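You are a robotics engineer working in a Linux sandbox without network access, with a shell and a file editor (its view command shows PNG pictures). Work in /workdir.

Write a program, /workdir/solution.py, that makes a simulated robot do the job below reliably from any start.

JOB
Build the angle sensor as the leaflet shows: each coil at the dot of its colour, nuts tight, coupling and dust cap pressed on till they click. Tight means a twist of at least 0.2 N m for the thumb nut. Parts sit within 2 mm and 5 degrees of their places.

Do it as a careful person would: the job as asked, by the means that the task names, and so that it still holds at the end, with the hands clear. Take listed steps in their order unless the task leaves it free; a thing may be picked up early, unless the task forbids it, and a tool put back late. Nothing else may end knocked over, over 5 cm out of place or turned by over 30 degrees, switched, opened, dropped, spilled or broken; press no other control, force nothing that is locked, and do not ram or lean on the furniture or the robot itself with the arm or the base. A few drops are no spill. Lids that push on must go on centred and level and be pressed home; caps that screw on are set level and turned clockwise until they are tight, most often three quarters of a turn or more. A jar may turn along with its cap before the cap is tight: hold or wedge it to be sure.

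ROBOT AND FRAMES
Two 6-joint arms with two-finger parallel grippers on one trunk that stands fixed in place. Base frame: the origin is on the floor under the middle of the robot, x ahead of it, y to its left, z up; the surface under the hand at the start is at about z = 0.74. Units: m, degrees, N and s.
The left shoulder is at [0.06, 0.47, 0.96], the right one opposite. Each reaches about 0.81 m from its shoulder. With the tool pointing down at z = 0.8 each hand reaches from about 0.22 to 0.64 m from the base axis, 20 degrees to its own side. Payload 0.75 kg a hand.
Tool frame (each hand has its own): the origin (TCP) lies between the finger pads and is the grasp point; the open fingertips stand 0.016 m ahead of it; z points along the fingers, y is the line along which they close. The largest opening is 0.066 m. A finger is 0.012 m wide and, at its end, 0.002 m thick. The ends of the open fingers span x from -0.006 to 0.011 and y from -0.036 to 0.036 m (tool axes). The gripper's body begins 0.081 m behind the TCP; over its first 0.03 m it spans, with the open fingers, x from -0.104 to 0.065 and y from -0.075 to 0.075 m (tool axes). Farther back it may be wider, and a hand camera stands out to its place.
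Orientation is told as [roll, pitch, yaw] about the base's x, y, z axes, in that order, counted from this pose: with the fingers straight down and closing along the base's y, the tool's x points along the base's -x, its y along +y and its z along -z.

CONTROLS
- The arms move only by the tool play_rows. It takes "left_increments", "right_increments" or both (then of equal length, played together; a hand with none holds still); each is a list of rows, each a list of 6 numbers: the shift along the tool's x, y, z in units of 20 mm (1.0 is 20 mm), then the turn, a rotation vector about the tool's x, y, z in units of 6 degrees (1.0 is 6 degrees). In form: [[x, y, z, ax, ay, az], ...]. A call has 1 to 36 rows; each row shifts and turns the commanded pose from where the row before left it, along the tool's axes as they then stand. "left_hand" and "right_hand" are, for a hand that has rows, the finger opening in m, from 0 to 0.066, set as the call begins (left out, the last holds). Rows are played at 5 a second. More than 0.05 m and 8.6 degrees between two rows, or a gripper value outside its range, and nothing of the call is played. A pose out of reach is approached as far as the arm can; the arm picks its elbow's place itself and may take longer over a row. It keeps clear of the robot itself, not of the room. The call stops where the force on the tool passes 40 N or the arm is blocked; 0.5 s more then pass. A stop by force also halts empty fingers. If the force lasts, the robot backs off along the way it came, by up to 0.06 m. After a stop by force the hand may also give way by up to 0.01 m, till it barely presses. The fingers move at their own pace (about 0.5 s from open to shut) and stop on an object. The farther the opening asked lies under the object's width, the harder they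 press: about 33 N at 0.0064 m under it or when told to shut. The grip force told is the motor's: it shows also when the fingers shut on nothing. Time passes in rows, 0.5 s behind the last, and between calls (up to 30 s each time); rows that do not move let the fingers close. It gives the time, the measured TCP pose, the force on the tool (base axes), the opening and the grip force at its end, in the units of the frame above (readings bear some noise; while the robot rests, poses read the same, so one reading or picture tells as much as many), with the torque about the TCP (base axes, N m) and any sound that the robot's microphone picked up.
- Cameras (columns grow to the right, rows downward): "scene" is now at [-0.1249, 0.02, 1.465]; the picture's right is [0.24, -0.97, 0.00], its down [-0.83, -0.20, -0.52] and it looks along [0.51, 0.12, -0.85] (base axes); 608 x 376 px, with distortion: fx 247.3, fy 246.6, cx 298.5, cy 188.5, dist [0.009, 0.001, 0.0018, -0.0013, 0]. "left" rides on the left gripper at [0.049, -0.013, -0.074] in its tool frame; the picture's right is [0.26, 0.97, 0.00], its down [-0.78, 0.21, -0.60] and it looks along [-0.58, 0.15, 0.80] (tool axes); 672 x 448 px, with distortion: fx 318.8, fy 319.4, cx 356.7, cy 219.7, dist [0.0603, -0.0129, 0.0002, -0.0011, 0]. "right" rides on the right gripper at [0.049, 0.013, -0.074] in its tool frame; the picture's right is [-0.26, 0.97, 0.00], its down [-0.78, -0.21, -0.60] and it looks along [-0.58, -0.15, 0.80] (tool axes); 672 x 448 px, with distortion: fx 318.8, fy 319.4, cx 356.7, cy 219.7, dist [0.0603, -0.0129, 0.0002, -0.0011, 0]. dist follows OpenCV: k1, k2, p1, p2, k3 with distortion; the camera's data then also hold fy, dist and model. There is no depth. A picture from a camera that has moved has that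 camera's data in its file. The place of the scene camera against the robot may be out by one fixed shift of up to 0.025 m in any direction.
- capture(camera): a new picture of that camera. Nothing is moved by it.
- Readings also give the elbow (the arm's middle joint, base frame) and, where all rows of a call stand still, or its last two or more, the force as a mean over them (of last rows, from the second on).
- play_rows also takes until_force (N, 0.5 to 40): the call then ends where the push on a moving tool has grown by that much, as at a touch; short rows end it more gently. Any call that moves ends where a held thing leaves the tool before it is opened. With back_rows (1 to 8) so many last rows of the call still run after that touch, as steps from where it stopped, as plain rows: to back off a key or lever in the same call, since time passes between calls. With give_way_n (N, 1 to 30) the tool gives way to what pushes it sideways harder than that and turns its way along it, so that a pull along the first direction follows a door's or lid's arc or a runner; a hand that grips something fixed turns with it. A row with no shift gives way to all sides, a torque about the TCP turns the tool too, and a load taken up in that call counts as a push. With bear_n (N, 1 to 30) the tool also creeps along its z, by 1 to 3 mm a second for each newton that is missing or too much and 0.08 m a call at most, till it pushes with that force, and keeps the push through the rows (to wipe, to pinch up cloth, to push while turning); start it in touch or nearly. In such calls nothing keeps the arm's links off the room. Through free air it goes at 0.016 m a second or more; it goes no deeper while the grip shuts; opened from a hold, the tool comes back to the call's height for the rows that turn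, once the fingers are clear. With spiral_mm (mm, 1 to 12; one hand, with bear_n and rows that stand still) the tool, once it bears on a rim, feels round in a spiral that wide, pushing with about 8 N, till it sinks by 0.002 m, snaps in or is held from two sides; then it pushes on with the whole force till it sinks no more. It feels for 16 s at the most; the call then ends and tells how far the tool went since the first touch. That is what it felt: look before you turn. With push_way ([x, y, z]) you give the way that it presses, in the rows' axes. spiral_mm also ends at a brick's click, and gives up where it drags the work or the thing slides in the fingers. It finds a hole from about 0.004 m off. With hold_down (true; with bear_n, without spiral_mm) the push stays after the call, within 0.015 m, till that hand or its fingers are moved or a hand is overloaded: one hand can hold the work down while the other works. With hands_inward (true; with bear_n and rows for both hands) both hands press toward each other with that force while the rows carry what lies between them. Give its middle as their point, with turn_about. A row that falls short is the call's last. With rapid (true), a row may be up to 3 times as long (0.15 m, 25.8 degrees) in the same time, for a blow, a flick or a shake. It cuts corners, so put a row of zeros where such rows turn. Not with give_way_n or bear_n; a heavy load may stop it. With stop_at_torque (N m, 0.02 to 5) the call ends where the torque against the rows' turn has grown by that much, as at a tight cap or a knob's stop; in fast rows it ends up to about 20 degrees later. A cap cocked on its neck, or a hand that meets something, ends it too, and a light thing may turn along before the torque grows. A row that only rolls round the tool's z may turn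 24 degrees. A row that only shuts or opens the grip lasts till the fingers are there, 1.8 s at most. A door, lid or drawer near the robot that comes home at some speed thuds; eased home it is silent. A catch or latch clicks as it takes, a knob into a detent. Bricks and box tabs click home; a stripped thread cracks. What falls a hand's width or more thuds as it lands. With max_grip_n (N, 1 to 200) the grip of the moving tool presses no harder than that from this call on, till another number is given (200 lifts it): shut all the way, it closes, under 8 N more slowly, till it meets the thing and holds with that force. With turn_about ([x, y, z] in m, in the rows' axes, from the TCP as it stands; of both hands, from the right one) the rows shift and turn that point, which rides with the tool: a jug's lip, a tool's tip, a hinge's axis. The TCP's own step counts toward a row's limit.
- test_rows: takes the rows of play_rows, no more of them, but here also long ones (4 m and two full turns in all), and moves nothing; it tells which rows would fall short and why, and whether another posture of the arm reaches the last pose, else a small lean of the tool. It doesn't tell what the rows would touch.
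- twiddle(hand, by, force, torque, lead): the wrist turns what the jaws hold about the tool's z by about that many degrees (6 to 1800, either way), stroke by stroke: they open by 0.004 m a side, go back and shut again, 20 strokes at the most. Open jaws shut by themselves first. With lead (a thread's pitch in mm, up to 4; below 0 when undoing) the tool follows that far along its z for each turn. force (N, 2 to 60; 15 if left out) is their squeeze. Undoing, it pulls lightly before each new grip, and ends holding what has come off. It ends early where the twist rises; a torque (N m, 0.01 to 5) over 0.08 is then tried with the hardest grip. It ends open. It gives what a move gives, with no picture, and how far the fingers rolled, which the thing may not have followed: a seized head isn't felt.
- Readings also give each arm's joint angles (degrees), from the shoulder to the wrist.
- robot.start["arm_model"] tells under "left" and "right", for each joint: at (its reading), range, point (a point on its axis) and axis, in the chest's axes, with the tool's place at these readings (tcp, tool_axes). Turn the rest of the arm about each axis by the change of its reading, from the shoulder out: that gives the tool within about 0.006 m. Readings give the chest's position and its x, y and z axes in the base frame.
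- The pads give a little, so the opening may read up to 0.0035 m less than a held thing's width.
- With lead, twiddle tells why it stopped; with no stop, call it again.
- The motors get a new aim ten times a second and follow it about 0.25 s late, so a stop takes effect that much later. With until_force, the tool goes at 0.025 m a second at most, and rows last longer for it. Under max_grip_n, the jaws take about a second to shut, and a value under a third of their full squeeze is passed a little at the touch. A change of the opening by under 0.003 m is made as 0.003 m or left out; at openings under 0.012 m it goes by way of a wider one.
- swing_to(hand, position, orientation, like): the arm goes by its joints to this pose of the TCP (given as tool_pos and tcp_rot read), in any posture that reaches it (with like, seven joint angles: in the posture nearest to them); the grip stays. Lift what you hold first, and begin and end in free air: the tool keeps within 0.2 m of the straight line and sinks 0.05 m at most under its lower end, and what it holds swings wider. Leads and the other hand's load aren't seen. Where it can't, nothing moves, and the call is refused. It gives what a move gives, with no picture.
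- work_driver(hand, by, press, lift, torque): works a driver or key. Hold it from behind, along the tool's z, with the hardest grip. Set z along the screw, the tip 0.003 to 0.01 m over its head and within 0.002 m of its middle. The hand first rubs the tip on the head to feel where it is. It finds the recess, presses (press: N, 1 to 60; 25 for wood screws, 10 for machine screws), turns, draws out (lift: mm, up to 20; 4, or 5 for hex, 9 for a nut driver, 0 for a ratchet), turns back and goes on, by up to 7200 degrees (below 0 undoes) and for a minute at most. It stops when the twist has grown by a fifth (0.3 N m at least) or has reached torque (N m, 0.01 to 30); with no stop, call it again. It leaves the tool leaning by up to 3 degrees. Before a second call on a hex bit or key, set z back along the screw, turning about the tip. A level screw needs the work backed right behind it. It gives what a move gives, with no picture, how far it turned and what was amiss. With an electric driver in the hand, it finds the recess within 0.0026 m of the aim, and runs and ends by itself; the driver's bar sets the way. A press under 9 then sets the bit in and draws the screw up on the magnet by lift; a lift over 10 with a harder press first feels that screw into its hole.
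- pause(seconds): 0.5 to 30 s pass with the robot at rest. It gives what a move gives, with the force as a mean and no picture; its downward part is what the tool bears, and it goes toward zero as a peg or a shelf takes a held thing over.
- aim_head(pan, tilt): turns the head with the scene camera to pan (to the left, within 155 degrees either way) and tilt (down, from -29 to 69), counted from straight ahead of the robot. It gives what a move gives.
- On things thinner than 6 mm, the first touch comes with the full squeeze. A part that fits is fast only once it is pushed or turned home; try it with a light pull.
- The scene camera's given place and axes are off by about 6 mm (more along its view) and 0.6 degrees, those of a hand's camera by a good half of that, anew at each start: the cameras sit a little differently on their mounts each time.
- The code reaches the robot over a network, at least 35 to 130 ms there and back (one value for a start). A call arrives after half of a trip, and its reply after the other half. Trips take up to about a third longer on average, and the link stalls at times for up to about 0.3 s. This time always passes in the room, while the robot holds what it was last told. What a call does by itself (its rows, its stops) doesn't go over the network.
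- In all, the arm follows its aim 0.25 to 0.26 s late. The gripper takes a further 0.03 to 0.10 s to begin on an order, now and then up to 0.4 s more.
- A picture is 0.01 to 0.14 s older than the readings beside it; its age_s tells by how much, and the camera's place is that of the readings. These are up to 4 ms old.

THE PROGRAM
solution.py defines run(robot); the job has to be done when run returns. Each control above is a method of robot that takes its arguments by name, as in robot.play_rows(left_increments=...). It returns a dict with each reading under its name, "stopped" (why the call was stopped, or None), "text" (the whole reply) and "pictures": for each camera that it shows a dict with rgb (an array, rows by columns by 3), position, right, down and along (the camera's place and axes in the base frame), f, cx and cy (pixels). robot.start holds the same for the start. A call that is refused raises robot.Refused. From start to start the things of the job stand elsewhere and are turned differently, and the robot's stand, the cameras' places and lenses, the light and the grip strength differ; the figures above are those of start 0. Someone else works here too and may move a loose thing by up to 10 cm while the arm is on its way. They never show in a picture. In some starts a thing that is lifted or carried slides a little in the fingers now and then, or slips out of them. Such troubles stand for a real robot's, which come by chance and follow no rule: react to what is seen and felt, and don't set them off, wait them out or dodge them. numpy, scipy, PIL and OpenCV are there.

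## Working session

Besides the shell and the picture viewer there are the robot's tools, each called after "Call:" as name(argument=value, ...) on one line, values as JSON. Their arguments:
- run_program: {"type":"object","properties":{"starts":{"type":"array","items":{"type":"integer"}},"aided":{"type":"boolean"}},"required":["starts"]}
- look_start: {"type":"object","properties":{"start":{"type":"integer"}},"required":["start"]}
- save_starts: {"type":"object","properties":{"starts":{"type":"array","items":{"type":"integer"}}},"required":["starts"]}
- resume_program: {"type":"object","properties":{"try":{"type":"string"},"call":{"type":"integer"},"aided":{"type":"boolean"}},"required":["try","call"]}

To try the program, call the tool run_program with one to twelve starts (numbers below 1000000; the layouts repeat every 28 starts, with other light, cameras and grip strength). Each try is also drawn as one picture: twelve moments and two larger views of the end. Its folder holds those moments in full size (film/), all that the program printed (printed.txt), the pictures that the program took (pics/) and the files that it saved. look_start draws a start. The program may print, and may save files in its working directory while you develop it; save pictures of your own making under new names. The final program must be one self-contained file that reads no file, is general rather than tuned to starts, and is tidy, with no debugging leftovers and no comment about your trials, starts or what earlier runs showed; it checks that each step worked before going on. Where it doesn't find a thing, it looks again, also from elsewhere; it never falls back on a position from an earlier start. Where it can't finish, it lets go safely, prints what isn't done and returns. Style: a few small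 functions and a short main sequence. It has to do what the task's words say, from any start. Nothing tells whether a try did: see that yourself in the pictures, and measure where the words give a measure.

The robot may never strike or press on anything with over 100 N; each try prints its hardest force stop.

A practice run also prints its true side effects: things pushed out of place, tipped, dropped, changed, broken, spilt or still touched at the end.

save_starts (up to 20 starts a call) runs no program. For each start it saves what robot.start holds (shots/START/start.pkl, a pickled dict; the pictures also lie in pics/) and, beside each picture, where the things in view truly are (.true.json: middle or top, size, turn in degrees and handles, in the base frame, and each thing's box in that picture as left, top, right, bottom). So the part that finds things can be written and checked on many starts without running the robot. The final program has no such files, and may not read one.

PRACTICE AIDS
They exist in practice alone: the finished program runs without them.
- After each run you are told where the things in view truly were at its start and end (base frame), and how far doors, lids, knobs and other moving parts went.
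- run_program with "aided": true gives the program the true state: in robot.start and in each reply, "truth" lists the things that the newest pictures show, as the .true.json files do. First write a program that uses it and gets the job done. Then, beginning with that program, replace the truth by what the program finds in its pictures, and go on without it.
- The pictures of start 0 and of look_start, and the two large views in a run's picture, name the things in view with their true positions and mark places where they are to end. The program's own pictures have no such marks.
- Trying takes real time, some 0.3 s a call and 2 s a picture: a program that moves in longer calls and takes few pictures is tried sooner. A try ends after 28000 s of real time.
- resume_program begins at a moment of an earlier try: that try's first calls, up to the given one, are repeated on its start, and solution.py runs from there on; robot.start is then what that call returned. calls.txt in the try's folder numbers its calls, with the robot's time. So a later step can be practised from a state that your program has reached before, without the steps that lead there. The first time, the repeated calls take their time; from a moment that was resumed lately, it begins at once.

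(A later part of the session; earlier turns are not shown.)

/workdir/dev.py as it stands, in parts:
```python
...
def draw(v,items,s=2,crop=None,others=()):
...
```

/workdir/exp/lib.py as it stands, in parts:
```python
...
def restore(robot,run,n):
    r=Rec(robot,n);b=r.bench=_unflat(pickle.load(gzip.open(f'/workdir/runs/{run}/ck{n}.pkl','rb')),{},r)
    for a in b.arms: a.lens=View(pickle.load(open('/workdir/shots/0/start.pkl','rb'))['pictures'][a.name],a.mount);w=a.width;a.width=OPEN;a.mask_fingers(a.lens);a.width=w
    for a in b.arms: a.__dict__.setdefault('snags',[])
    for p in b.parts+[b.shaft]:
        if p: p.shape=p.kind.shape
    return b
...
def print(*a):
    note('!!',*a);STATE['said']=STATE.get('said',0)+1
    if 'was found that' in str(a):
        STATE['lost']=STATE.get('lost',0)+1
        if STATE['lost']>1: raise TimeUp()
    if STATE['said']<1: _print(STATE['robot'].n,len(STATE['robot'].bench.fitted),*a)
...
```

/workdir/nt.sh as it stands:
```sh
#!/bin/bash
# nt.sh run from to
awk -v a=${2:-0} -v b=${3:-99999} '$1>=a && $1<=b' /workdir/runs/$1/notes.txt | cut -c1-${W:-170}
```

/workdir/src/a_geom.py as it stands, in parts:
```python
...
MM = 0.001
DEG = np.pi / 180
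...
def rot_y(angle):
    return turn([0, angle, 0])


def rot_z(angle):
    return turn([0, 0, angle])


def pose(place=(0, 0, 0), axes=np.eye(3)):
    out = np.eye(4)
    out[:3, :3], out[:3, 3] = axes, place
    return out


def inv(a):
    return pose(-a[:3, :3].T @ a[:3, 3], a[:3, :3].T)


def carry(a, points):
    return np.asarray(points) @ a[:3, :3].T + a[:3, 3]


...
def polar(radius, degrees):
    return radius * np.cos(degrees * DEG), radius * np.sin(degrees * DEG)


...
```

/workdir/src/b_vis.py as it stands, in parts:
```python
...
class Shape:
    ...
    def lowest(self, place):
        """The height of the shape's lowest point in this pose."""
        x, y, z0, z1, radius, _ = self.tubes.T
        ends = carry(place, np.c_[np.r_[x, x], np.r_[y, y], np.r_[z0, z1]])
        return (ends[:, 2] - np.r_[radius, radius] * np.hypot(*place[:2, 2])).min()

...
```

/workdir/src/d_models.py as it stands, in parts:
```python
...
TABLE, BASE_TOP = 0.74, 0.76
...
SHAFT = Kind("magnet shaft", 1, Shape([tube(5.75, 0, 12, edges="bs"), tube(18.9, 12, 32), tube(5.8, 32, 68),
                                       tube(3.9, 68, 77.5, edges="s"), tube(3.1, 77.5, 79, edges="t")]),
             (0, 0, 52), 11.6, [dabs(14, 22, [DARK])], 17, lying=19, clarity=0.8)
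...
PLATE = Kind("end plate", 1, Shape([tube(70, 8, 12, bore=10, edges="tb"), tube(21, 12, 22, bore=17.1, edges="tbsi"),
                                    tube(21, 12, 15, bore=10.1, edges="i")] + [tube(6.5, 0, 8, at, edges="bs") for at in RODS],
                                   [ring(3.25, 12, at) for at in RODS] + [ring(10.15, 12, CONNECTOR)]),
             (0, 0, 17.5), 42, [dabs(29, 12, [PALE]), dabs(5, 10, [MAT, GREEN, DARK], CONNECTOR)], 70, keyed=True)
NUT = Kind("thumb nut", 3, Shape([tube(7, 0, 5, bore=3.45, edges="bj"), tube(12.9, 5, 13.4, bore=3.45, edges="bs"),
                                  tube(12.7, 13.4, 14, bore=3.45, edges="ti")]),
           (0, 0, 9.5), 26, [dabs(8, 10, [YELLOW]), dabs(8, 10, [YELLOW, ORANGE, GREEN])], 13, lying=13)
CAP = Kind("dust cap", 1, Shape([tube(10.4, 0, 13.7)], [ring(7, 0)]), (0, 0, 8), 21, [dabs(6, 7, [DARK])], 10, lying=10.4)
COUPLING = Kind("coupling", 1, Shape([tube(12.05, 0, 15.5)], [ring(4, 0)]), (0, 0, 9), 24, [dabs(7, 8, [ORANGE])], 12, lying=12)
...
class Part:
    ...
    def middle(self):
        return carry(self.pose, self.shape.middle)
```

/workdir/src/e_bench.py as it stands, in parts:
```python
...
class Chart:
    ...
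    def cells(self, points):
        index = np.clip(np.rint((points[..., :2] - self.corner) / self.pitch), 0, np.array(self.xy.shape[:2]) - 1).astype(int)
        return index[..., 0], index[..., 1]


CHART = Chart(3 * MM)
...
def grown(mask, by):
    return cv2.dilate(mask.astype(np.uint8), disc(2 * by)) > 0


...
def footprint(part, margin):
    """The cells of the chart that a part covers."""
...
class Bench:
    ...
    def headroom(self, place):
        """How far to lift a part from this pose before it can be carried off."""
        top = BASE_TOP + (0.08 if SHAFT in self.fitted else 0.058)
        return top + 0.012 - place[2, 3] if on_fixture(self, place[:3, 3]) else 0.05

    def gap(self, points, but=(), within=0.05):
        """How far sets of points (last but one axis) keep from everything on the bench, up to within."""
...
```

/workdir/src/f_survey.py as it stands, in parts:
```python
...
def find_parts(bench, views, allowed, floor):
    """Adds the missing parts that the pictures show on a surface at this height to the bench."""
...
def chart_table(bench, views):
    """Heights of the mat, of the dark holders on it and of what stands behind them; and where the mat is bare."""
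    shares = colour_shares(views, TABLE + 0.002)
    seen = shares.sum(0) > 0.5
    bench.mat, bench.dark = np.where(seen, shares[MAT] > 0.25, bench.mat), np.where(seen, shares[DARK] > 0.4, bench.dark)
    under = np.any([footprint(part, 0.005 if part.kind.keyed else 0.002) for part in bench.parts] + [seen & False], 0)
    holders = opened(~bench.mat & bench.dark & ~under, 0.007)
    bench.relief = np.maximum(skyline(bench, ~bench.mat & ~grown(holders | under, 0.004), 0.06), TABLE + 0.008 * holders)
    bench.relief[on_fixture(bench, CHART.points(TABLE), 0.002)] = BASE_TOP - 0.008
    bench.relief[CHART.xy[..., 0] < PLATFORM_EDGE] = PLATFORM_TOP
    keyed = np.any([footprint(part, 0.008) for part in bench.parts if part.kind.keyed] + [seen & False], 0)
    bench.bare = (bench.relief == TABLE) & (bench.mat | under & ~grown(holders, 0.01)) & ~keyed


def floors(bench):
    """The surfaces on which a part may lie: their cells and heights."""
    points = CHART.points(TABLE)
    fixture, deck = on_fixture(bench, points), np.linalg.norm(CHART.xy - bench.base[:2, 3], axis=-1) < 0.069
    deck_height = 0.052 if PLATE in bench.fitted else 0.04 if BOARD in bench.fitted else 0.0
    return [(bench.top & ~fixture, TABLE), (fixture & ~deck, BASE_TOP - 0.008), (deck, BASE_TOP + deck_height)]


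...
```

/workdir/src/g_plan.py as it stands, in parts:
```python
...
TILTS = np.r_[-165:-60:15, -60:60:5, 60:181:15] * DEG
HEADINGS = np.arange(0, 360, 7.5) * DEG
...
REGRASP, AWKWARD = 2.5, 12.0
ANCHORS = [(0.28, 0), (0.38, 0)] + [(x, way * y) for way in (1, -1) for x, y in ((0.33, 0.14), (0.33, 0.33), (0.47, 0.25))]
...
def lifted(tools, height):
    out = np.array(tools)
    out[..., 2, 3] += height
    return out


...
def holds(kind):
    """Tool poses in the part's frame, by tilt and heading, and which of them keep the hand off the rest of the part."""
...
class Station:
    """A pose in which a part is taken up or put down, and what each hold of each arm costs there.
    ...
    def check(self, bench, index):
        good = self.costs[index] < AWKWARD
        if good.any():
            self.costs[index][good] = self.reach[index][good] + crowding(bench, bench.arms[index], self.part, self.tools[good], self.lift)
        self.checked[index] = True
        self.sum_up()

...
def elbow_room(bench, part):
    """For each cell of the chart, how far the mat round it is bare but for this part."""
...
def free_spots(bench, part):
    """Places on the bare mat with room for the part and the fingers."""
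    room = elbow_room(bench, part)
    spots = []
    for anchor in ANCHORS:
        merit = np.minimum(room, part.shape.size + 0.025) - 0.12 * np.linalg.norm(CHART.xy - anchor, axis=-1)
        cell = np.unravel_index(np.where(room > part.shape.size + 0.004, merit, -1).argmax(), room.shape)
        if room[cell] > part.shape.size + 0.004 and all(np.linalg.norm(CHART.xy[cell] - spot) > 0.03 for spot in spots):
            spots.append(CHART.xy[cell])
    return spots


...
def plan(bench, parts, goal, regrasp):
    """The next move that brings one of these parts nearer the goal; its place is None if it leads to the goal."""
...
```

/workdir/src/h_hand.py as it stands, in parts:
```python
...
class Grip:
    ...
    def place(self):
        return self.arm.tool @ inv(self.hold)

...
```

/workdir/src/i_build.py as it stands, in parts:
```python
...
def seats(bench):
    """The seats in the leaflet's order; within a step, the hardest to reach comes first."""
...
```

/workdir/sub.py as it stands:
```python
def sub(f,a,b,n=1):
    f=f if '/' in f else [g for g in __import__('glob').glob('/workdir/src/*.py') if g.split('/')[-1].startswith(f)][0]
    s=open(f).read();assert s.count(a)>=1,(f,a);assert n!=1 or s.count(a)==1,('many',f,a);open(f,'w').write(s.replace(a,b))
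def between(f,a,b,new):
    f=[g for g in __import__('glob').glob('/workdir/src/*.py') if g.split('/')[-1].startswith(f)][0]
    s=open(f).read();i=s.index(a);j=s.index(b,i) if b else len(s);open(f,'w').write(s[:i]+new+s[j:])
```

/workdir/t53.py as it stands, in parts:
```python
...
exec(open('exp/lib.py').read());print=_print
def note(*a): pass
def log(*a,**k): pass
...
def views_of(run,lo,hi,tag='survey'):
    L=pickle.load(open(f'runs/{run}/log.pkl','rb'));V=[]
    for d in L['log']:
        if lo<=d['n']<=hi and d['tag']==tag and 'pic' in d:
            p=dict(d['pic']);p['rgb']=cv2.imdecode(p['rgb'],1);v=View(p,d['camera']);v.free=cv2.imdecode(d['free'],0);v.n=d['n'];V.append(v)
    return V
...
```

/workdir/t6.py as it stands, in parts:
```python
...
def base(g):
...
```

View /workdir/runs/071_start140/film.png

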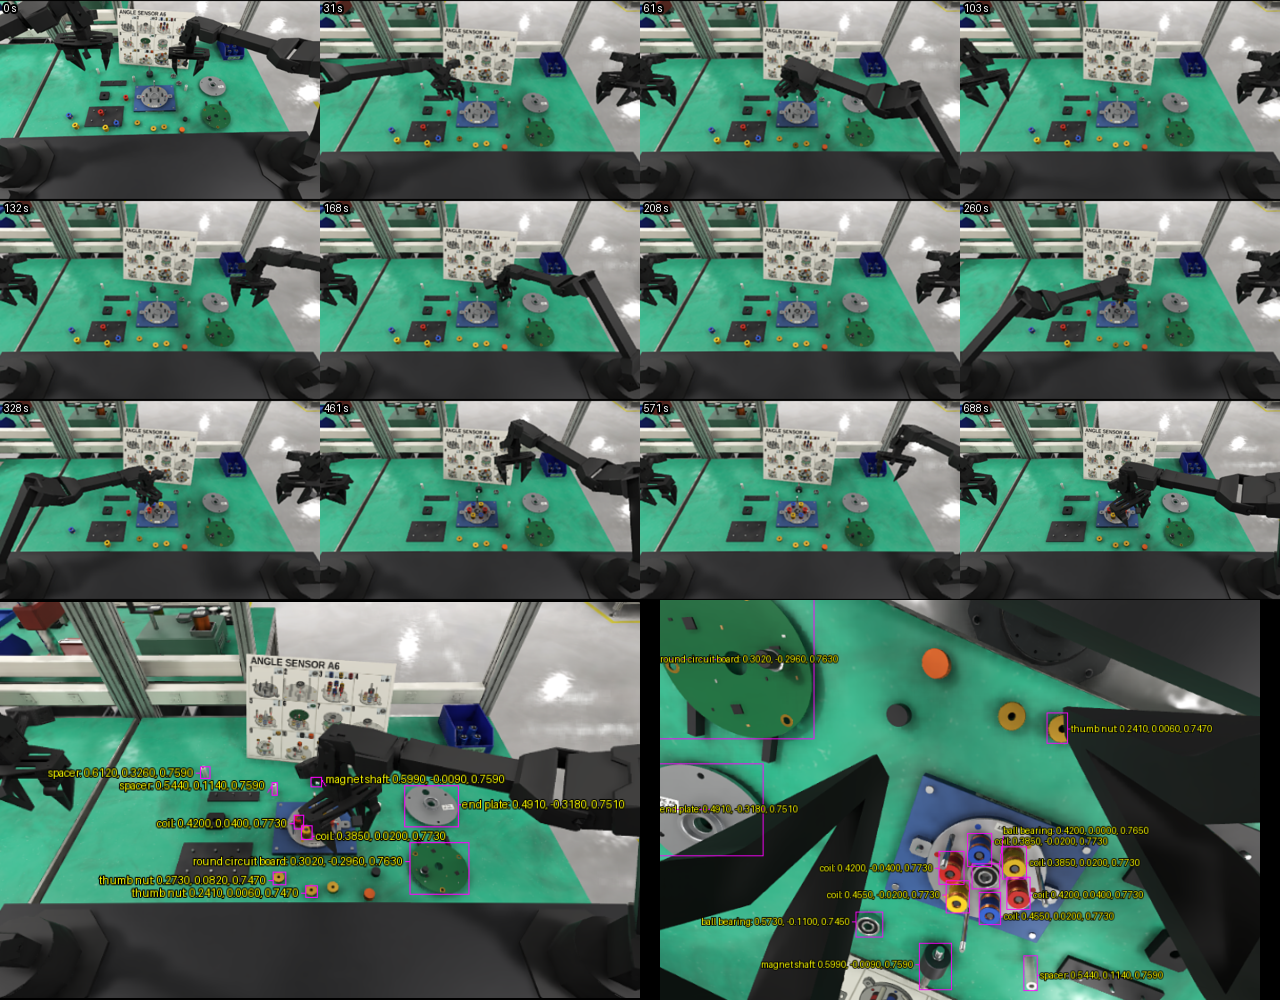

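```bash
cd /workdir && cat > t83.py <<'E'
from t53 import *
run='071_start140';b=restore(R,run,276);V=views_of(run,292,299)
b.parts=[p for p in b.parts if p.kind is not SHAFT]
for allowed,floor in floors(b)[:1]: find_parts(b,V,allowed,floor)
chart_table(b,V)
p=[p for p in b.parts if p.kind is SHAFT][0];print(p.pose)
ims=[draw(v,[(p.shape,p.pose)],2,500) for v in V[:3]]
rel=cv2.resize(np.clip((b.relief[150:260,185:295]-TABLE)*1500,0,255).astype(np.uint8)[::-1,::-1],(500,500),interpolation=0)
cv2.imwrite('v/a.png',np.hstack(ims[:2]+[np.dstack([rel]*3)]))
st=Station(b,p,p.pose)
print(st.reach.min((1,2)),st.costs.min((1,2)))
for k in (0,1):
    st.check(b,k);i=np.unravel_index(st.costs[k].argmin(),st.costs[k].shape);print(st.costs[k].min(),TILTS[i[0]]/DEG,HEADINGS[i[1]]/DEG)
print(TILTS[holds(SHAFT)[1]]/DEG)
E
sed -i 's/^def note(\*a): pass/def note(*a): pass\nimport dev;dev.note=note;dev.note_part=dev.note_fit=dev.log=lambda *a,**k:None/' t53.py; python t83.py
```

```text
[[ 0.01  0.02  1.    0.56]
 [ 0.03  1.   -0.02 -0.01]
 [-1.    0.03  0.    0.76]
 [ 0.    0.    0.    1.  ]]
[inf inf] [inf inf]
inf -165.0 0.0
inf -165.0 0.0
[-90. -75. -60. -55. -50. -45. -40. -35. -30. -25. -20. -15. -10.  -5.   0.   5.  10.  15.  20.  25.  30.  35.  40.  45.  50.  55.  60.  75.  90. 105.]
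```

View /workdir/v/a.png

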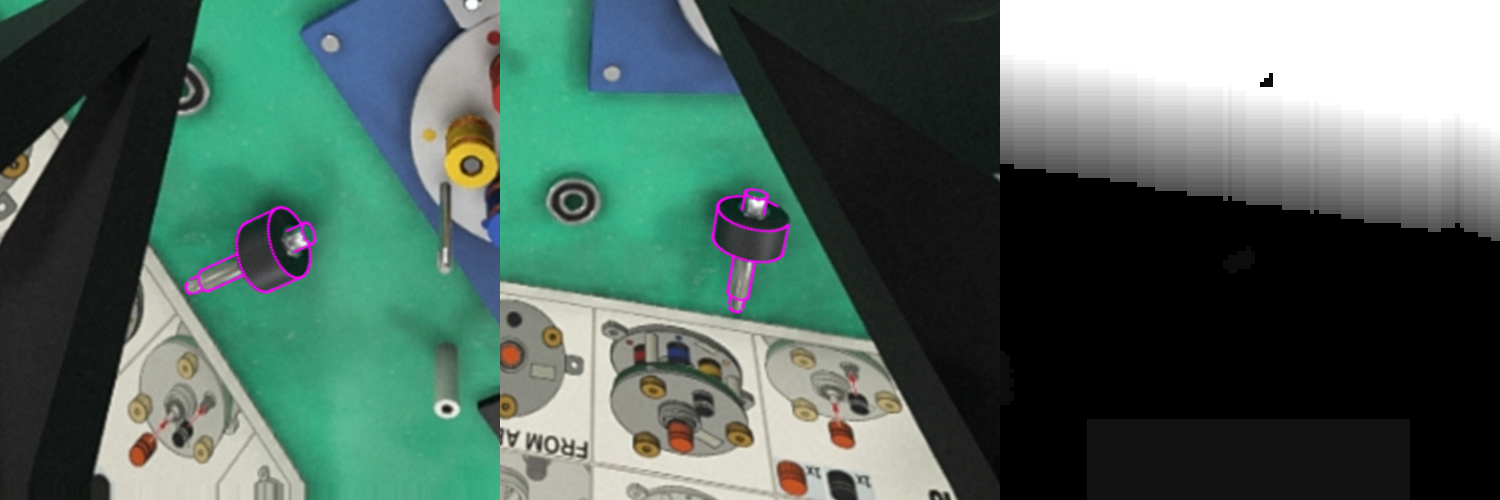

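```bash
cd /workdir && nproc && free -g | head -2 && cat > t84.py <<'E'
from t53 import *
import re,multiprocessing as mp,collections
def one(job):
    run,n,seed=job;rng=np.random.default_rng(seed);b=restore(R,run,n);S=seats(b)
    if len(b.fitted)>=len(S): return None
    seat=S[len(b.fitted)];kind=seat.kind;P=[p for p in b.parts if p.kind is kind]
    if not P or ONLY and not any(o in kind.name for o in ONLY): return None
    p=P[rng.integers(len(P))];b.parts.remove(p);goalxy=carry(b.base,seat.pose[:3,3])[:2]
    for _ in range(30):
        f=0 if rng.random()<.7 else rng.random()
        xy=p.middle[:2]+f*(goalxy-p.middle[:2])+polar((.004 if kind.keyed else .03)*np.exp(.8*rng.normal()),rng.uniform(0,360))
        fl=[z for m,z in floors(b) if m[CHART.cells(xy)]]
        if not fl: continue
        u=rng.random();tilt=0 if kind.keyed else 90*(u<.6) if kind.long or 'coil' in kind.name else 180*(u<.2)+90*(u>.9 and kind in(CAP,COUPLING))
        T=pose(np.r_[xy,0],rot_z(rng.uniform(0,6.3))@rot_y(tilt*DEG))@pose(-kind.shape.middle);T=lifted(T,fl[0]-kind.shape.lowest(T));q=Part(kind,T)
        if b.gap(carry(T,kind.shape.points))>-1.5*MM: break
    else: return None
    b.parts.append(q);place=lifted(b.base@seat.pose,seat.short)
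    m=plan(b,[q],Station(b,q,place,b.headroom(place),5,60*DEG*(kind is NUT)),REGRASP)
    return run,n,seed,kind.name,tilt,xy.round(3),carry(inv(b.base),q.middle)[:2].round(3),fl[0],m is not None
ONLY=sys.argv[2:]
if __name__=='__main__':
    jobs=[(d[5:],int(re.findall(r'ck(\d+)',f)[0])) for d in sorted(glob.glob('runs/067_*')+glob.glob('runs/071_*')) for f in sorted(glob.glob(d+'/ck*.pkl'))]
    jobs=[j+(k*1000+i,) for k in range(int(sys.argv[1])) for i,j in enumerate(jobs)]
    with mp.Pool() as pool: out=[r for r in pool.map(one,jobs,4) if r]
    c=collections.Counter((r[3].split()[-1],r[-1]) for r in out);print(sorted(c.items()))
    for r in sorted(out,key=lambda r:r[3][-4:]):
        if not r[-1]: print(*r[:-1])
E
export OMP_NUM_THREADS=1 OPENBLAS_NUM_THREADS=1; time python t84.py 2
```

```text
2
               total        used        free      shared  buff/cache   available
Mem:               3           0           3           0           0           3
Still running in the background as job /tmp/bash_jobs.1000/f8cfc7d42cbf (pid 8701).
```

```bash
cat /tmp/bash_jobs.1000/f8cfc7d42cbf/stdout /tmp/bash_jobs.1000/f8cfc7d42cbf/stderr
```

```text
2
               total        used        free      shared  buff/cache   available
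Mem:               3           0           3           0           0           3
[(('bearing', False), 2), (('bearing', True), 86), (('board', True), 40), (('cap', True), 40), (('coil', False), 2), (('coil', True), 288), (('coupling', True), 40), (('nut', True), 120), (('plate', False), 2), (('plate', True), 38), (('shaft', True), 42), (('spacer', False), 9), (('spacer', True), 111)]
067_start150 327 129 spacer 0 [0.7  0.09] [ 0.18 -0.01] 0.74
067_start38 340 149 spacer 90 [0.68 0.09] [ 0.16 -0.01] 0.74
071_start131 325 230 spacer 90 [0.51 0.07] [-0.   -0.04] 0.76
071_start135 373 290 spacer 90 [0.67 0.09] [0.15 0.04] 0.74
071_start136 358 310 spacer 90 [0.42 0.08] [-0.    0.03] 0.76
067_start130 338 1082 spacer 90 [ 0.62 -0.03] [ 0.15 -0.08] 0.74
067_start130 392 1084 spacer 0 [ 0.64 -0.01] [ 0.17 -0.06] 0.74
067_start150 354 1130 spacer 90 [ 0.63 -0.04] [ 0.11 -0.14] 0.74
067_start38 365 1150 spacer 90 [0.69 0.15] [0.17 0.04] 0.74
067_start150 150 123 red coil 90 [0.54 0.45] [0.02 0.35] 0.74
071_start136 216 305 blue coil 90 [0.22 0.09] [-0.2   0.04] 0.74
071_start138 435 353 end plate 0 [ 0.62 -0.11] [ 0.1  -0.25] 0.74
071_start138 435 1353 end plate 0 [ 0.63 -0.09] [ 0.11 -0.23] 0.74
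067_start122 80 1017 bearing 0 [0.58 0.13] [0.07 0.03] 0.752
067_start150 458 1134 bearing 0 [ 0.62 -0.01] [ 0.1  -0.12] 0.74

real	10m6.016s
user	19m56.949s
sys	0m1.733s
```

```bash
cd /workdir && ./nt.sh 071_start127 209 240 | grep -v travel; echo; ./nt.sh 071_start135 150 330 | grep -v "travel\|true-mine"; echo; ./nt.sh 071_start140 169 195| grep -v travel
```

```text
209 STOP stopped in row 5 (left hand): the held thing left the tool; the commanded pose is now the measured one
209 !! Trying again: the part slipped out of the fingers
219 found blue coil 0.79 [277.9,382.3,752.5] 1
219 route blue coil 1 left 0.05 0.0 0.03 0.020006634
221 loose 0.74 0 [-0.5,-0.6,0.4,-0.8,1.2,0.0]
227 gripped 0.0 [-1.1,1.0,-0.6] q3 145.02
228 !! Trying again: the fingers did not close on the blue coil
230 route blue coil 1 left 0.04 0.0 0.02 0.020006634
232 loose 0.05 0 [2.8,3.1,0.5,-1.0,1.1,-0.0]
240 found blue coil 0.75 [264.4,476.9,753.9] 0
240 route blue coil 1 left 0.05 5.0 0.02 0.03522668

150 held 0.66 85 [0.0,0.1,-0.1,-0.8,-0.2,0.7]
150 sensor 0.48 340 [-1.1,0.2,-0.5,0.1,-0.0,0.0]
155 sensor 0.77 286 [-1.0,-0.0,-0.6,0.1,-0.1,0.1]
155 SEATED? 0.74 119 [-0.1,-0.0,-0.1,0.0,-0.2,-0.0] free 0.76 119 [0.2,-0.1,-0.3,-0.2,-0.7,-0.0] true [1.4,-0.0,0.6] 0
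155 ===== 2 red coil t 245 cpu 27 rss [353,258]
155 route red coil 1 left 2.09 30.0 0.36 1.7306725
157 loose 0.69 0 [0.3,3.6,-2.1,0.2,-1.6,-0.1]
163 gripped 0.0 [0.9,-0.7,0.8] q3 118.8
164 !! Trying again: the fingers did not close on the red coil
166 route red coil 1 left 2.09 30.0 0.36 1.7306725
168 loose 0.05 0 [-5.5,-1.0,2.4,1.1,1.0,-0.1]
176 found red coil 0.69 [432.3,303.2,759.1] 1
176 route red coil 1 left 2.07 30.0 0.34 1.7306725
178 loose 0.72 0 [0.1,-0.2,0.5,-1.3,-2.0,0.2]
184 gripped 22.9 [0.1,-2.1,-0.2] q3 125.34
186 held 0.69 108 [-0.8,-0.3,-0.2,-0.0,1.3,0.0]
189 held 0.63 99 [-0.2,-0.0,0.8,0.3,-0.2,-0.3]
189 sensor 0.63 706 [-1.4,-0.2,-0.8,0.1,-0.1,0.1]
192  peck 0 [0.6,0.4] -0.0 dz -4.9
193 lower [0.2,0.2,2.7]
194 lower [0.4,0.3,-0.4]
195 held 0.7 68 [0.4,0.0,-0.7,-0.0,0.2,0.0]
195 sensor 0.62 531 [-1.9,0.0,-0.9,0.1,-0.1,0.0]
195 !! BASE MOVED
200 sensor 0.69 957 [0.1,-0.3,-0.3,0.1,-0.2,0.0]
200 SEATED? 0.72 91 [0.2,0.1,-0.1,0.0,0.0,0.0] free 0.78 92 [0.9,0.3,-1.0,-0.0,0.3,0.0] true [-0.2,0.3,0.4] 0
200 ===== 3 blue coil t 313 cpu 32 rss [353,220]
200 route blue coil 1 left 0.69 20.0 0.13 0.5549206
202 loose 0.72 0 [-1.1,0.6,-0.1,-0.3,-0.2,0.2]
206 gripped 23.2 [1.4,-0.6,1.0] q3 108.55
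208 held 0.71 110 [0.3,-0.2,0.8,-0.0,1.2,0.0]
211 held 0.67 110 [0.2,-0.1,-0.2,0.0,-0.1,-0.0]
211 sensor 0.64 552 [0.4,0.6,-1.4,0.2,-0.1,-0.1]
214  peck 0 [0.3,-0.2] -0.0 dz -1.4
215  peck 1 [0.3,-0.3] -0.0 dz -1.5
216  peck 2 [0.8,-0.4] -0.0 dz -6.5
217 lower [0.6,-0.6,5.8]
218 lower [0.8,-0.6,0.5]
219 held 0.64 83 [-0.0,-0.2,-0.2,0.5,-0.4,-0.3]
219 sensor 0.52 530 [0.8,-0.0,-0.0,0.2,0.0,0.0]
224 sensor 0.69 612 [0.8,-0.3,-0.5,0.2,-0.1,-0.0]
224 SEATED? 0.73 119 [0.1,0.0,-0.2,-0.0,-0.0,0.0] free 0.79 118 [1.0,-0.4,-1.2,-0.6,-0.6,75.6] true [-0.4,0.3,0.3] 0
224 ===== 4 blue coil t 352 cpu 34 rss [353,231]
224 route blue coil 1 left 0.39 15.0 0.08 0.3115706
226 loose 0.74 0 [-0.1,-0.2,-1.2,-0.1,-0.6,0.0]
232 gripped 23.4 [0.7,0.4,1.1] q3 121.6
234 held 0.67 109 [0.2,-0.1,-0.5,-0.4,1.1,0.2]
237 held 0.66 106 [-0.2,-0.3,0.4,0.8,-0.3,-0.4]
237 sensor 0.62 747 [0.7,0.3,-0.8,0.2,-0.2,0.0]
242  peck 0 [0.1,0.0] 0.0 dz -2.2
243  peck 1 [-0.1,-0.5] 0.0 dz -2.0
244  peck 2 [0.3,-0.2] 0.0 dz -4.0
245 lower [0.5,-0.2,5.0]
246 lower [0.4,-0.3,-0.2]
247 held 0.66 83 [-0.3,0.1,-0.5,-0.3,-1.7,0.1]
247 sensor 0.63 558 [0.6,0.5,-0.7,0.2,-0.1,0.0]
252 sensor 0.69 1175 [0.7,0.3,-0.5,0.2,-0.2,0.0]
252 SEATED? 0.76 118 [0.3,-0.1,-0.1,-0.0,-0.3,0.0] free 0.78 118 [0.6,-0.3,-0.4,-0.6,-0.7,-0.0] true [-1.0,-0.2,0.7] 0
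252 ===== 5 red coil t 393 cpu 36 rss [353,232]
252 route red coil 1 left 4.03 40.0 1.93 2.1009684
252 route red coil 1 left 4.03 40.0 1.93 2.1009684
254 loose 0.72 0 [0.6,1.4,-4.3,0.0,0.5,1.5]
261 !! Trying again: something is in the way of the fingers
263 route red coil 1 left 15.61 60.0 5.43 10.180501
263 route red coil 2 left 10.71 60.0 5.43 2.5074003
265 loose 0.64 0 [-0.1,-0.2,0.1,0.4,4.0,-1.1]
271 gripped 23.7 [1.1,-0.4,1.2] q3 36.49
273 held 0.83 113 [0.2,-0.2,-0.4,-0.2,-1.8,0.7]
275 held 0.66 117 [-0.4,0.7,2.1,-0.5,0.9,1.4]
280 route red coil 1 left 0.27 10.0 0.04 0.23108372
282 loose 0.66 0 [0.7,-0.0,0.6,0.6,-0.2,-102.7]
282 route red coil 1 left 0.27 10.0 0.04 0.23108372
284 loose 0.68 0 [0.0,0.2,0.2,0.5,-0.6,0.1]
287 gripped 23.5 [0.0,-0.0,-0.5] q3 84.97
289 held 0.66 107 [-0.7,-0.2,0.4,-0.1,-0.4,0.0]
292 held 0.62 107 [0.0,-0.0,0.1,0.1,0.2,-0.0]
292 sensor 0.65 749 [1.0,-0.1,-0.3,0.1,-0.2,-0.0]
296  peck 0 [0.6,0.4] 0.0 dz -2.9
297 lower [0.0,-0.2,3.1]
298 lower [0.2,-0.5,-1.3]
299 held 0.64 52 [0.7,0.1,-0.5,0.1,2.3,-0.0]
299 sensor 0.54 597 [1.2,0.3,-0.5,0.1,-0.0,0.0]
304 sensor 0.69 1157 [1.3,-0.3,-0.4,0.1,-0.2,-0.1]
304 SEATED? 0.72 111 [0.2,-0.1,-0.1,0.1,0.1,0.0] free 0.73 111 [0.1,-0.0,-0.5,0.4,0.7,0.0] true [-1.3,0.3,0.3] 0
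304 ===== 6 yellow coil t 475 cpu 43 rss [353,233]
304 route yellow coil 1 left 0.39 10.0 0.03 0.35596058
306 loose 0.75 0 [0.0,-0.3,-1.3,0.9,-0.6,0.1]
312 gripped 23.5 [-1.5,0.1,-1.0] q3 115.2
314 held 0.72 106 [-0.3,-0.4,-0.6,0.0,-0.6,-0.0]
317 held 0.73 103 [-0.0,0.2,0.1,-0.5,0.2,0.1]
317 sensor 0.66 1002 [1.3,0.7,-0.4,-0.1,-0.1,-0.2]
319  peck 0 [0.3,-0.6] 0.0 dz -5.2
320 lower [-0.0,0.1,6.8]
321 lower [0.4,0.1,-0.5]
322 held 0.76 43 [-0.1,0.2,-0.3,-0.5,-1.3,0.1]
322 sensor 0.58 811 [1.5,0.8,-0.2,-0.1,-0.2,-0.2]
322 !! BASE MOVED
327 sensor 0.67 1417 [-0.1,0.3,-0.4,-0.1,-0.2,-0.0]
327 SEATED? 0.73 112 [-0.3,0.1,-0.0,0.1,-0.1,0.0] free 0.74 129 [-0.4,-0.0,0.0,-0.2,0.1,0.0] true [-0.3,0.7,0.6] 0
327 ===== 7 magnet shaft t 511 cpu 45 rss [353,233]
327 route magnet shaft 1 left 0.62 20.0 0.15 0.4701793
329 loose 0.46 0 [-1.0,0.1,-1.2,-0.5,0.3,-0.8]

169 sensor 0.73 559 [-0.3,0.1,0.0,0.2,0.1,0.0]
169 SEATED? 0.78 119 [-0.2,-0.2,-0.1,-0.1,-0.1,0.0] free 0.78 119 [0.1,-0.2,-0.2,0.1,-0.1,-115.7] true [0.7,0.1,0.0] 0
169 ===== 3 red coil t 272 cpu 26 rss [313,245]
169 route red coil 1 left 0.07 5.0 0.01 0.06486403
171 loose 0.71 0 [0.8,0.3,-1.0,0.5,-1.0,0.0]
175 gripped 0.0 [0.8,0.5,0.0] q3 123.94
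176 !! Trying again: the fingers did not close on the red coil
178 route red coil 1 left 0.08 5.0 0.01 0.06486403
180 loose 0.05 0 [3.8,-5.1,0.3,1.7,1.3,0.0]
188 found red coil 0.78 [309.6,203.9,758.8] 1
188 route red coil 1 left 0.07 5.0 0.01 0.06486403
190 loose 0.74 0 [0.5,-0.2,0.2,-1.0,-0.8,-0.1]
194 gripped 23.2 [-1.5,1.5,-1.2] q3 120.9
```

```bash
cd /workdir && awk '/===== 12/{p=1} /===== 13/{p=0} p' runs/071_start138/notes.txt | grep -v "travel\|true-mine" | cut -c1-150; for s in 138 139 142; do echo $s; awk '/===== 0/{p=1} /===== 1 /{p=0} p' runs/071_start$s/notes.txt | grep -v "travel\|true-mine\|sensor" | cut -c1-170; done
```

```text
435 ===== 12 end plate t 680 cpu 69 rss [335,242]
437 sensor 0.69 393 [-0.8,0.1,-0.6,-0.1,-0.0,-0.1]
437 lean 0.52 96 [-0.1,-0.1,0.1,0.3,0.0,-0.0]
470 found end plate 0.7 [628.1,-87.3,751.5] 0
470 route end plate 2 right 4.67 30.0 0.79 0.3839642
472 loose 0.74 0 [-0.4,0.4,-0.0,0.1,0.4,0.1]
475 gripped 41.3 [0.1,0.8,-0.6] q3 41.55
477 held 0.61 295 [0.1,-0.2,0.3,0.1,-0.2,0.2]
479 held 0.65 294 [0.0,-0.1,-0.0,-0.2,-0.1,-0.2]
486 route end plate 1 left 1.0 25.0 0.39 0.60693145
489 loose 0.72 0 [-0.6,2.6,-1.1,0.0,0.1,-0.3]
494 gripped 41.1 [0.6,-1.2,-0.3] q3 48.61
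496 held 0.57 253 [-0.8,0.2,0.5,0.0,-0.6,0.0]
499 held 0.57 253 [-0.0,0.0,0.0,0.0,0.0,0.0]
499 sensor 0.0 0 [0.0,0.0,0.0,0.0,0.0,0.0]
503 held 0.56 253 [0.0,-0.0,-0.0,-0.0,0.0,0.0]
503 sensor 0.0 0 [0.0,0.0,0.0,0.0,0.0,0.0]
506  peck 0 [-0.8,-0.2] 0.1 dz -5.0
507 lower [0.6,-0.6,-0.2]
508 held 0.55 213 [0.3,-0.0,-0.1,0.1,0.3,0.4]
508 sensor 0.5 54 [-0.4,0.5,-0.2,-0.0,-0.1,-0.2]
513 sensor 0.5 98 [-0.5,-0.3,-0.4,-0.0,-0.0,-0.0]
513 SEATED? 0.66 289 [-0.1,0.0,-0.1,-0.0,0.2,-0.0] free 0.66 289 [-0.1,0.0,-0.1,-0.0,0.2,-0.0] true [0.5,0.3,0.4] 0
138
82 ===== 0 bearing t 139 cpu 36 rss [258,172]
82 route bearing 1 left 3.45 30.0 1.48 1.9630282
85 loose 0.67 0 [-0.5,0.4,0.5,0.2,0.0,-0.1]
91 gripped 30.7 [-0.1,0.6,0.6] q3 42.8
93 held 0.59 167 [-0.7,0.2,1.3,0.4,0.5,-0.5]
96 held 0.63 155 [-0.1,-0.2,1.0,0.7,0.5,-0.7]
99 rim 4.74
100  peck 0 [0.2,-0.3] -0.0 dz -0.3
101  peck 1 [-0.3,-0.7] 0.0 dz -0.2
102  peck 2 [0.7,-0.3] 0.0 dz -1.4
107 SEATED? 0.3 167 [0.2,-0.5,0.2,0.1,0.0,-0.0] free 0.62 170 [0.1,0.3,3.5,3.3,0.6,0.0] true [0.5,-0.2,5.0] 2
112 press 4 [0.1,-0.6,5.5]  l 0.33 4
113 press 8 [0.2,-0.6,5.4]  l 0.33 4
114 press 12 [0.3,-0.5,5.4]  l 0.33 4
115 press 16 [0.3,-0.4,5.4]  l 0.33 4
116 press 20 [0.4,-0.4,5.4]  l 0.33 4
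117 press 24 [0.8,-0.3,4.3]  l 0.33 4
118 press 28 [0.8,-0.5,3.6]  l 0.33 4
119 press 32 [0.8,-0.6,3.5]  l 0.33 4
120 press 35 [1.2,-0.4,2.8]  l 0.33 4
125 SEATED? 0.5 170 [0.5,-0.6,0.1,-0.0,0.0,-0.0] free 0.73 174 [0.2,-0.1,0.4,6.2,4.1,0.1] true [0.5,0.1,2.2] 9
129 press 4 [1.0,0.5,5.3]  l 0.28 4
130 press 8 [1.1,0.6,5.1]  l 0.28 4
131 press 12 [1.2,0.7,5.1]  l 0.28 4
132 press 16 [1.2,0.8,5.1]  l 0.28 4
133 press 20 [1.3,0.9,5.1]  l 0.28 4
134 press 24 [1.2,0.9,5.1]  l 0.28 4
135 press 28 [1.4,1.0,5.2]  l 0.28 4
136 press 32 [1.4,1.1,5.3]  l 0.28 4
137 press 35 [0.1,2.9,0.9]  l 0.28 4
148 press 4 [-1.1,0.1,3.6]  l 0.3 4
149 press 8 [-0.9,0.5,1.3]  l 0.3 4
150 press 12 [-0.9,0.4,1.3]  l 0.3 4
151 press 16 [-0.7,0.4,0.9]  l 0.3 4
152 press 20 [-0.7,0.3,0.4]  l 0.3 4
153 press 24 [-0.7,0.4,0.4]  l 0.3 4
157 SEATED? 0.73 164 [-0.2,0.2,-0.1,-0.0,-0.0,-0.0] free 0.77 168 [0.3,-0.4,-1.4,-1.7,-1.3,-0.1] true [0.5,-0.1,0.4] 0
139
81 ===== 0 bearing t 133 cpu 16 rss [263,169]
81 route bearing 1 left 5.16 40.0 2.08 3.0804317
81 route bearing 1 left 5.16 40.0 2.08 3.0804317
84 loose 0.71 0 [-1.6,0.9,0.5,-0.1,1.0,-0.1]
90 gripped 30.8 [0.4,0.9,1.2] q3 50.27
92 held 0.69 169 [-0.3,-0.1,1.5,-0.1,1.3,0.2]
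95 held 0.67 126 [-0.8,-0.0,1.2,0.1,-1.4,-0.1]
97 rim 4.64
98  peck 0 [0.7,0.1] -0.0 dz -0.3
99  peck 1 [1.5,-0.1] -0.0 dz -0.6
100  peck 2 [0.5,-1.5] -0.0 dz -0.1
101  peck 3 [0.2,-0.0] -0.0 dz -0.6
102  peck 4 [-1.5,-0.9] -0.0 dz -0.4
103  peck 5 [1.2,-0.6] -0.0 dz -1.0
105 held 0.68 124 [0.5,-0.0,-1.0,0.1,4.2,-0.2]
110  peck 6 [0.2,2.1] 0.0 dz 0.4
111  peck 7 [0.7,1.8] 0.0 dz 0.2
112  peck 8 [1.8,1.5] 0.0 dz 0.0
113  peck 9 [-2.5,0.2] 0.0 dz 0.1
114  peck 10 [0.9,1.4] 0.0 dz 0.1
115  peck 11 [0.8,0.5] -0.0 dz 0.0
117 held 0.69 116 [0.3,-0.2,-0.6,0.3,1.9,-0.5]
122  peck 12 [-1.1,-0.4] 0.0 dz 0.2
123  peck 13 [2.5,-0.5] 0.0 dz -1.1
128 SEATED? 0.19 103 [-0.4,0.2,-0.2,-0.1,-0.1,-0.0] free 0.69 105 [-0.1,-0.1,4.0,-0.1,0.0,-0.0] true [0.4,-0.1,3.9] 0
132 press 4 [-0.2,-0.1,4.2]  l 0.71 20
133 press 8 [-0.4,-0.2,2.7]  l 0.71 20
134 press 12 [-0.3,0.2,1.7]  l 0.71 20
135 press 16 [-0.5,0.8,-0.7]  l 0.71 20
136 press 20 [-0.4,0.8,-0.8]  l 0.71 20
137 press 24 [-0.3,0.9,-0.7]  l 0.71 20
141 SEATED? 0.75 164 [-0.4,0.3,-0.2,0.0,0.0,-0.0] free 0.78 166 [0.2,-0.2,-1.6,-0.4,0.1,0.0] true [0.6,-0.3,0.2] 0
142
87 ===== 0 bearing t 152 cpu 18 rss [269,207]
87 route bearing 1 left 3.19 30.0 1.22 1.9642586
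90 loose 0.74 0 [0.6,-0.5,-0.6,-0.4,-0.3,-0.1]
95 gripped 31.4 [1.4,-2.3,2.2] q3 41.58
97 held 0.6 172 [-1.6,-0.4,0.8,0.5,1.1,-0.5]
100 held 0.57 156 [-0.1,-0.1,-0.1,0.4,-0.7,-0.4]
103 rim 5.04
104  peck 0 [0.9,0.2] 0.0 dz -1.4
109 SEATED? 0.28 166 [0.2,-0.5,0.2,0.0,0.0,-0.0] free 0.69 171 [0.2,0.6,3.4,3.1,1.6,-0.0] true [0.5,1.3,4.8] 5
112 press 4 [-0.5,-0.3,5.6]  l 0.41 9
113 press 8 [-0.9,0.1,5.4]  l 0.41 9
114 press 12 [-0.6,0.1,5.2]  l 0.41 9
115 press 16 [-0.6,-0.2,4.7]  l 0.41 9
116 press 20 [-0.4,-0.8,3.5]  l 0.41 9
117 press 24 [-0.1,-1.1,3.1]  l 0.41 9
118 press 28 [0.0,-1.1,3.0]  l 0.41 9
119 press 32 [0.1,-1.0,3.0]  l 0.41 9
120 press 35 [0.2,-0.6,3.1]  l 0.41 9
121 STOP stopped in row 2 (left hand): the force on the tool passed its limit at 40 N (the readings are from after the 
125 SEATED? 0.45 170 [0.3,-0.4,0.2,0.0,-0.1,0.0] free 0.79 171 [-0.2,0.2,1.7,6.6,6.1,-0.0] true [0.7,0.6,3.1] 10
129 press 4 [0.1,-0.6,5.6]  l 0.35 9
130 press 8 [0.4,-0.4,4.8]  l 0.35 9
131 press 12 [-1.6,1.5,0.7]  l 0.35 9
132 press 16 [-1.4,1.5,0.7]  l 0.35 9
133 press 20 [-1.3,1.5,0.7]  l 0.35 9
134 press 24 [-1.3,1.7,0.7]  l 0.35 9
135 press 28 [-1.2,1.8,0.8]  l 0.35 9
136 press 32 [-0.7,1.6,0.8]  l 0.35 9
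137 press 35 [-0.7,1.7,0.8]  l 0.35 9
145 press 4 [-1.4,2.0,4.5]  l 0.39 9
146 press 8 [-2.5,3.4,1.8]  l 0.39 9
147 press 12 [-2.2,3.4,0.0]  l 0.39 9
148 press 16 [-2.1,3.5,0.0]  l 0.39 9
149 press 20 [-2.0,3.6,0.0]  l 0.39 9
150 press 24 [-2.0,3.7,0.0]  l 0.39 9
154 SEATED? 0.77 166 [-0.1,0.2,-0.2,0.1,0.0,0.0] free 0.82 167 [-0.0,-0.3,-1.3,-0.8,1.8,0.0] true [0.5,0.4,0.1] 0
```

```bash
cd /workdir && cat > t85.py <<'E'
from t53 import *
run=sys.argv[1];ims=[]
for n in sys.argv[2:]:
    b=restore(R,run,int(n))
    im=np.dstack([np.clip((b.relief-TABLE)*1500+60*(b.relief>TABLE),0,255),b.mat*90,b.bare*90]).astype(np.uint8)
    for p in b.parts: im[footprint(p,0)&~footprint(p,-.004)]=255
    ims.append(cv2.resize(im[40:290,30:450][::-1,::-1],None,fx=2,fy=2,interpolation=0))
    for p in b.parts:
        if p.kind is PLATE:
            st=Station(b,p,p.pose);print(p.middle*1000,st.costs.min((1,2)));st.check(b,0);st.check(b,1);print(st.costs.min((1,2)),free_spots(b,p))
cv2.imwrite('v/a.png',np.vstack(ims))
E
python t85.py 071_start138 435 513; grep "found end" runs/071_start138/notes.txt
```

```text
[627.45 -87.12 752.36] [ inf 0.62]
[ inf 0.63] [array([ 0.4 , -0.31]), array([0.68, 0.17]), array([ 0.48, -0.31])]
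82 found end plate 0.71 [627.5,-87.1,752.4] 0
470 found end plate 0.7 [628.1,-87.3,751.5] 0
```

View /workdir/v/a.png

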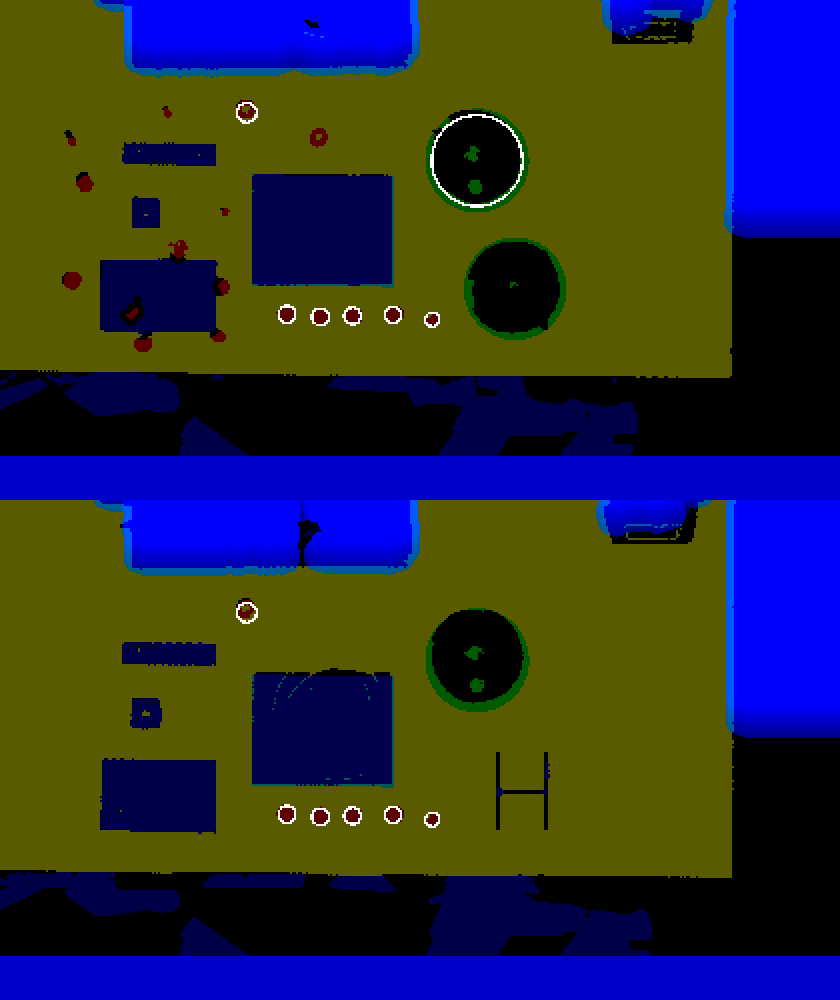

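```bash
cd /workdir && cat > t86.py <<'E'
from t53 import *
import re,dev
def nt(*a): 
    if a[0]=='route': OUT.append((a[2],a[3][0],round(float(a[4]),1)))
dev.note=nt
for d in sorted(glob.glob('runs/067_*')+glob.glob('runs/071_*')+glob.glob('runs/058_*')):
    line=[]
    for l in open(d+'/notes.txt'):
        w=l.split()
        if w[1]=='=====' and w[2] in('11','12'):
            b=restore(R,d[5:],int(w[0]));seat=seats(b)[len(b.fitted)];P=[p for p in b.parts if p.kind is seat.kind]
            if not P: continue
            if len(sys.argv)>1:
                for p in b.parts:
                    if p.kind.keyed and p.shape.lowest(p.pose)<TABLE+3*MM: b.bare|=footprint(p,.008)&(b.relief==TABLE)&(b.mat|footprint(p,.005))
            OUT=[];place=b.base@seat.pose;m=plan(b,P,Station(b,P[0],place,b.headroom(place),5),REGRASP)
            line.append((OUT[-1:],m and m.place is not None and m.place[:2,3].round(2).tolist()))
    print(d[5:],int(d.split('start')[1])%28,line)
E
python t86.py > /tmp/a.txt; cat > ed.py <<'E'
from sub import *
sub('g','''    room = elbow_room(bench, part)
    spots = []
    for anchor in ANCHORS:
        merit = np.minimum(room, part.shape.size + 0.025) - 0.12''','''    room, plenty = elbow_room(bench, part), part.shape.size + (0.009 if part.kind.keyed else 0.025)
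    spots = []
    for anchor in ANCHORS:
        merit = np.minimum(room, plenty) - 0.12''')
sub('f','''    keyed = np.any([footprint(part, 0.008) for part in bench.parts if part.kind.keyed] + [seen & False], 0)
    bench.bare = (bench.relief == TABLE) & (bench.mat | under & ~grown(holders, 0.01)) & ~keyed
''','''    bench.bare = (bench.relief == TABLE) & (bench.mat | under & ~grown(holders, 0.01))
    for part in bench.parts:
        if part.kind.keyed and part.shape.lowest(part.pose) > TABLE + 3 * MM:
            bench.bare &= ~footprint(part, 0.008)
''')
E
python ed.py; python t86.py 1 > /tmp/b.txt; paste -d'\n' /tmp/a.txt /tmp/b.txt | uniq | cut -c1-150
```

```text
058_start100 16 [([(1, 'r', 1.4)], False), ([(1, 'r', 3.0)], False)]
058_start102 18 [([(1, 'r', 0.8)], False), ([(1, 'r', 2.0)], False)]
058_start105 21 [([(1, 'r', 1.0)], False), ([(2, 'r', 4.6)], [0.48, -0.4])]
058_start105 21 [([(1, 'r', 1.0)], False), ([(2, 'r', 4.4)], [0.46, -0.08])]
058_start109 25 [([(1, 'r', 0.3)], False), ([(1, 'r', 0.7)], False)]
058_start110 26 [([(1, 'l', 1.5)], False), ([], None)]
058_start110 26 [([(1, 'l', 1.5)], False), ([(2, 'r', 7.3)], [0.56, -0.04])]
058_start85 1 [([(1, 'r', 0.1)], False), ([(1, 'r', 0.2)], False)]
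058_start86 2 [([(1, 'r', 0.9)], False), ([(1, 'r', 1.1)], False)]
058_start88 4 [([(2, 'r', 5.2)], [0.56, -0.06]), ([(2, 'r', 9.1)], [0.56, -0.06])]
058_start88 4 [([(2, 'r', 3.2)], [0.49, -0.04]), ([(2, 'r', 3.8)], [0.49, -0.04])]
058_start91 7 [([(1, 'r', 0.2)], False), ([(1, 'r', 0.6)], False)]
058_start99 15 [([(1, 'r', 4.2)], False), ([(1, 'r', 6.8)], False)]
058_start99 15 [([(2, 'r', 4.0)], [0.53, -0.04]), ([(2, 'r', 5.6)], [0.53, -0.04])]
067_start122 10 [([(1, 'r', 2.6)], False), ([(1, 'r', 4.8)], False)]
067_start123 11 [([(1, 'r', 1.1)], False), ([(1, 'r', 2.2)], False)]
067_start125 13 [([(1, 'r', 0.5)], False), ([(2, 'r', 3.8)], [0.39, -0.46])]
067_start125 13 [([(1, 'r', 0.5)], False), ([(2, 'r', 3.8)], [0.38, -0.43])]
067_start127 15 []
067_start129 17 []
067_start130 18 [([(1, 'r', 0.8)], False), ([(1, 'r', 2.0)], False)]
067_start131 19 []
067_start132 20 [([(1, 'r', 0.4)], False), ([(1, 'r', 0.6)], False)]
067_start150 10 [([(1, 'r', 2.6)], False), ([(1, 'r', 4.8)], False)]
067_start38 10 [([(1, 'r', 2.5)], False), ([(1, 'r', 4.7)], False)]
067_start44 16 [([(1, 'r', 1.4)], False), ([(1, 'r', 3.1)], False)]
067_start60 4 [([(2, 'r', 5.2)], [0.56, -0.06]), ([(2, 'r', 9.3)], [0.57, -0.06])]
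067_start60 4 [([(2, 'r', 3.4)], [0.5, -0.04]), ([(2, 'r', 4.2)], [0.5, -0.04])]
071_start127 15 [([(1, 'r', 4.3)], False), ([(1, 'r', 6.8)], False)]
071_start127 15 [([(2, 'r', 4.0)], [0.53, -0.04]), ([(2, 'r', 5.6)], [0.53, -0.04])]
071_start131 19 [([(1, 'r', 2.4)], False), ([(1, 'r', 5.0)], False)]
071_start133 21 [([(1, 'r', 1.0)], False), ([(2, 'r', 4.6)], [0.48, -0.4])]
071_start133 21 [([(1, 'r', 1.0)], False), ([(2, 'r', 4.4)], [0.46, -0.08])]
071_start134 22 [([(1, 'r', 1.8)], False), ([(1, 'r', 3.7)], False)]
071_start135 23 [([(1, 'r', 1.3)], False), ([(1, 'r', 5.0)], False)]
071_start136 24 [([(1, 'r', 0.3)], False), ([(1, 'r', 0.8)], False)]
071_start137 25 [([(1, 'r', 0.3)], False), ([(1, 'r', 0.7)], False)]
071_start138 26 [([(1, 'l', 1.6)], False), ([], None)]
071_start138 26 [([(1, 'l', 1.6)], False), ([(2, 'r', 7.3)], [0.56, -0.04])]
071_start139 27 [([(1, 'r', 1.5)], False), ([(1, 'r', 2.3)], False)]
071_start140 0 []
071_start141 1 [([(1, 'r', 0.1)], False), ([(1, 'r', 0.2)], False)]
071_start142 2 [([(1, 'r', 0.9)], False), ([(1, 'r', 1.1)], False)]
```

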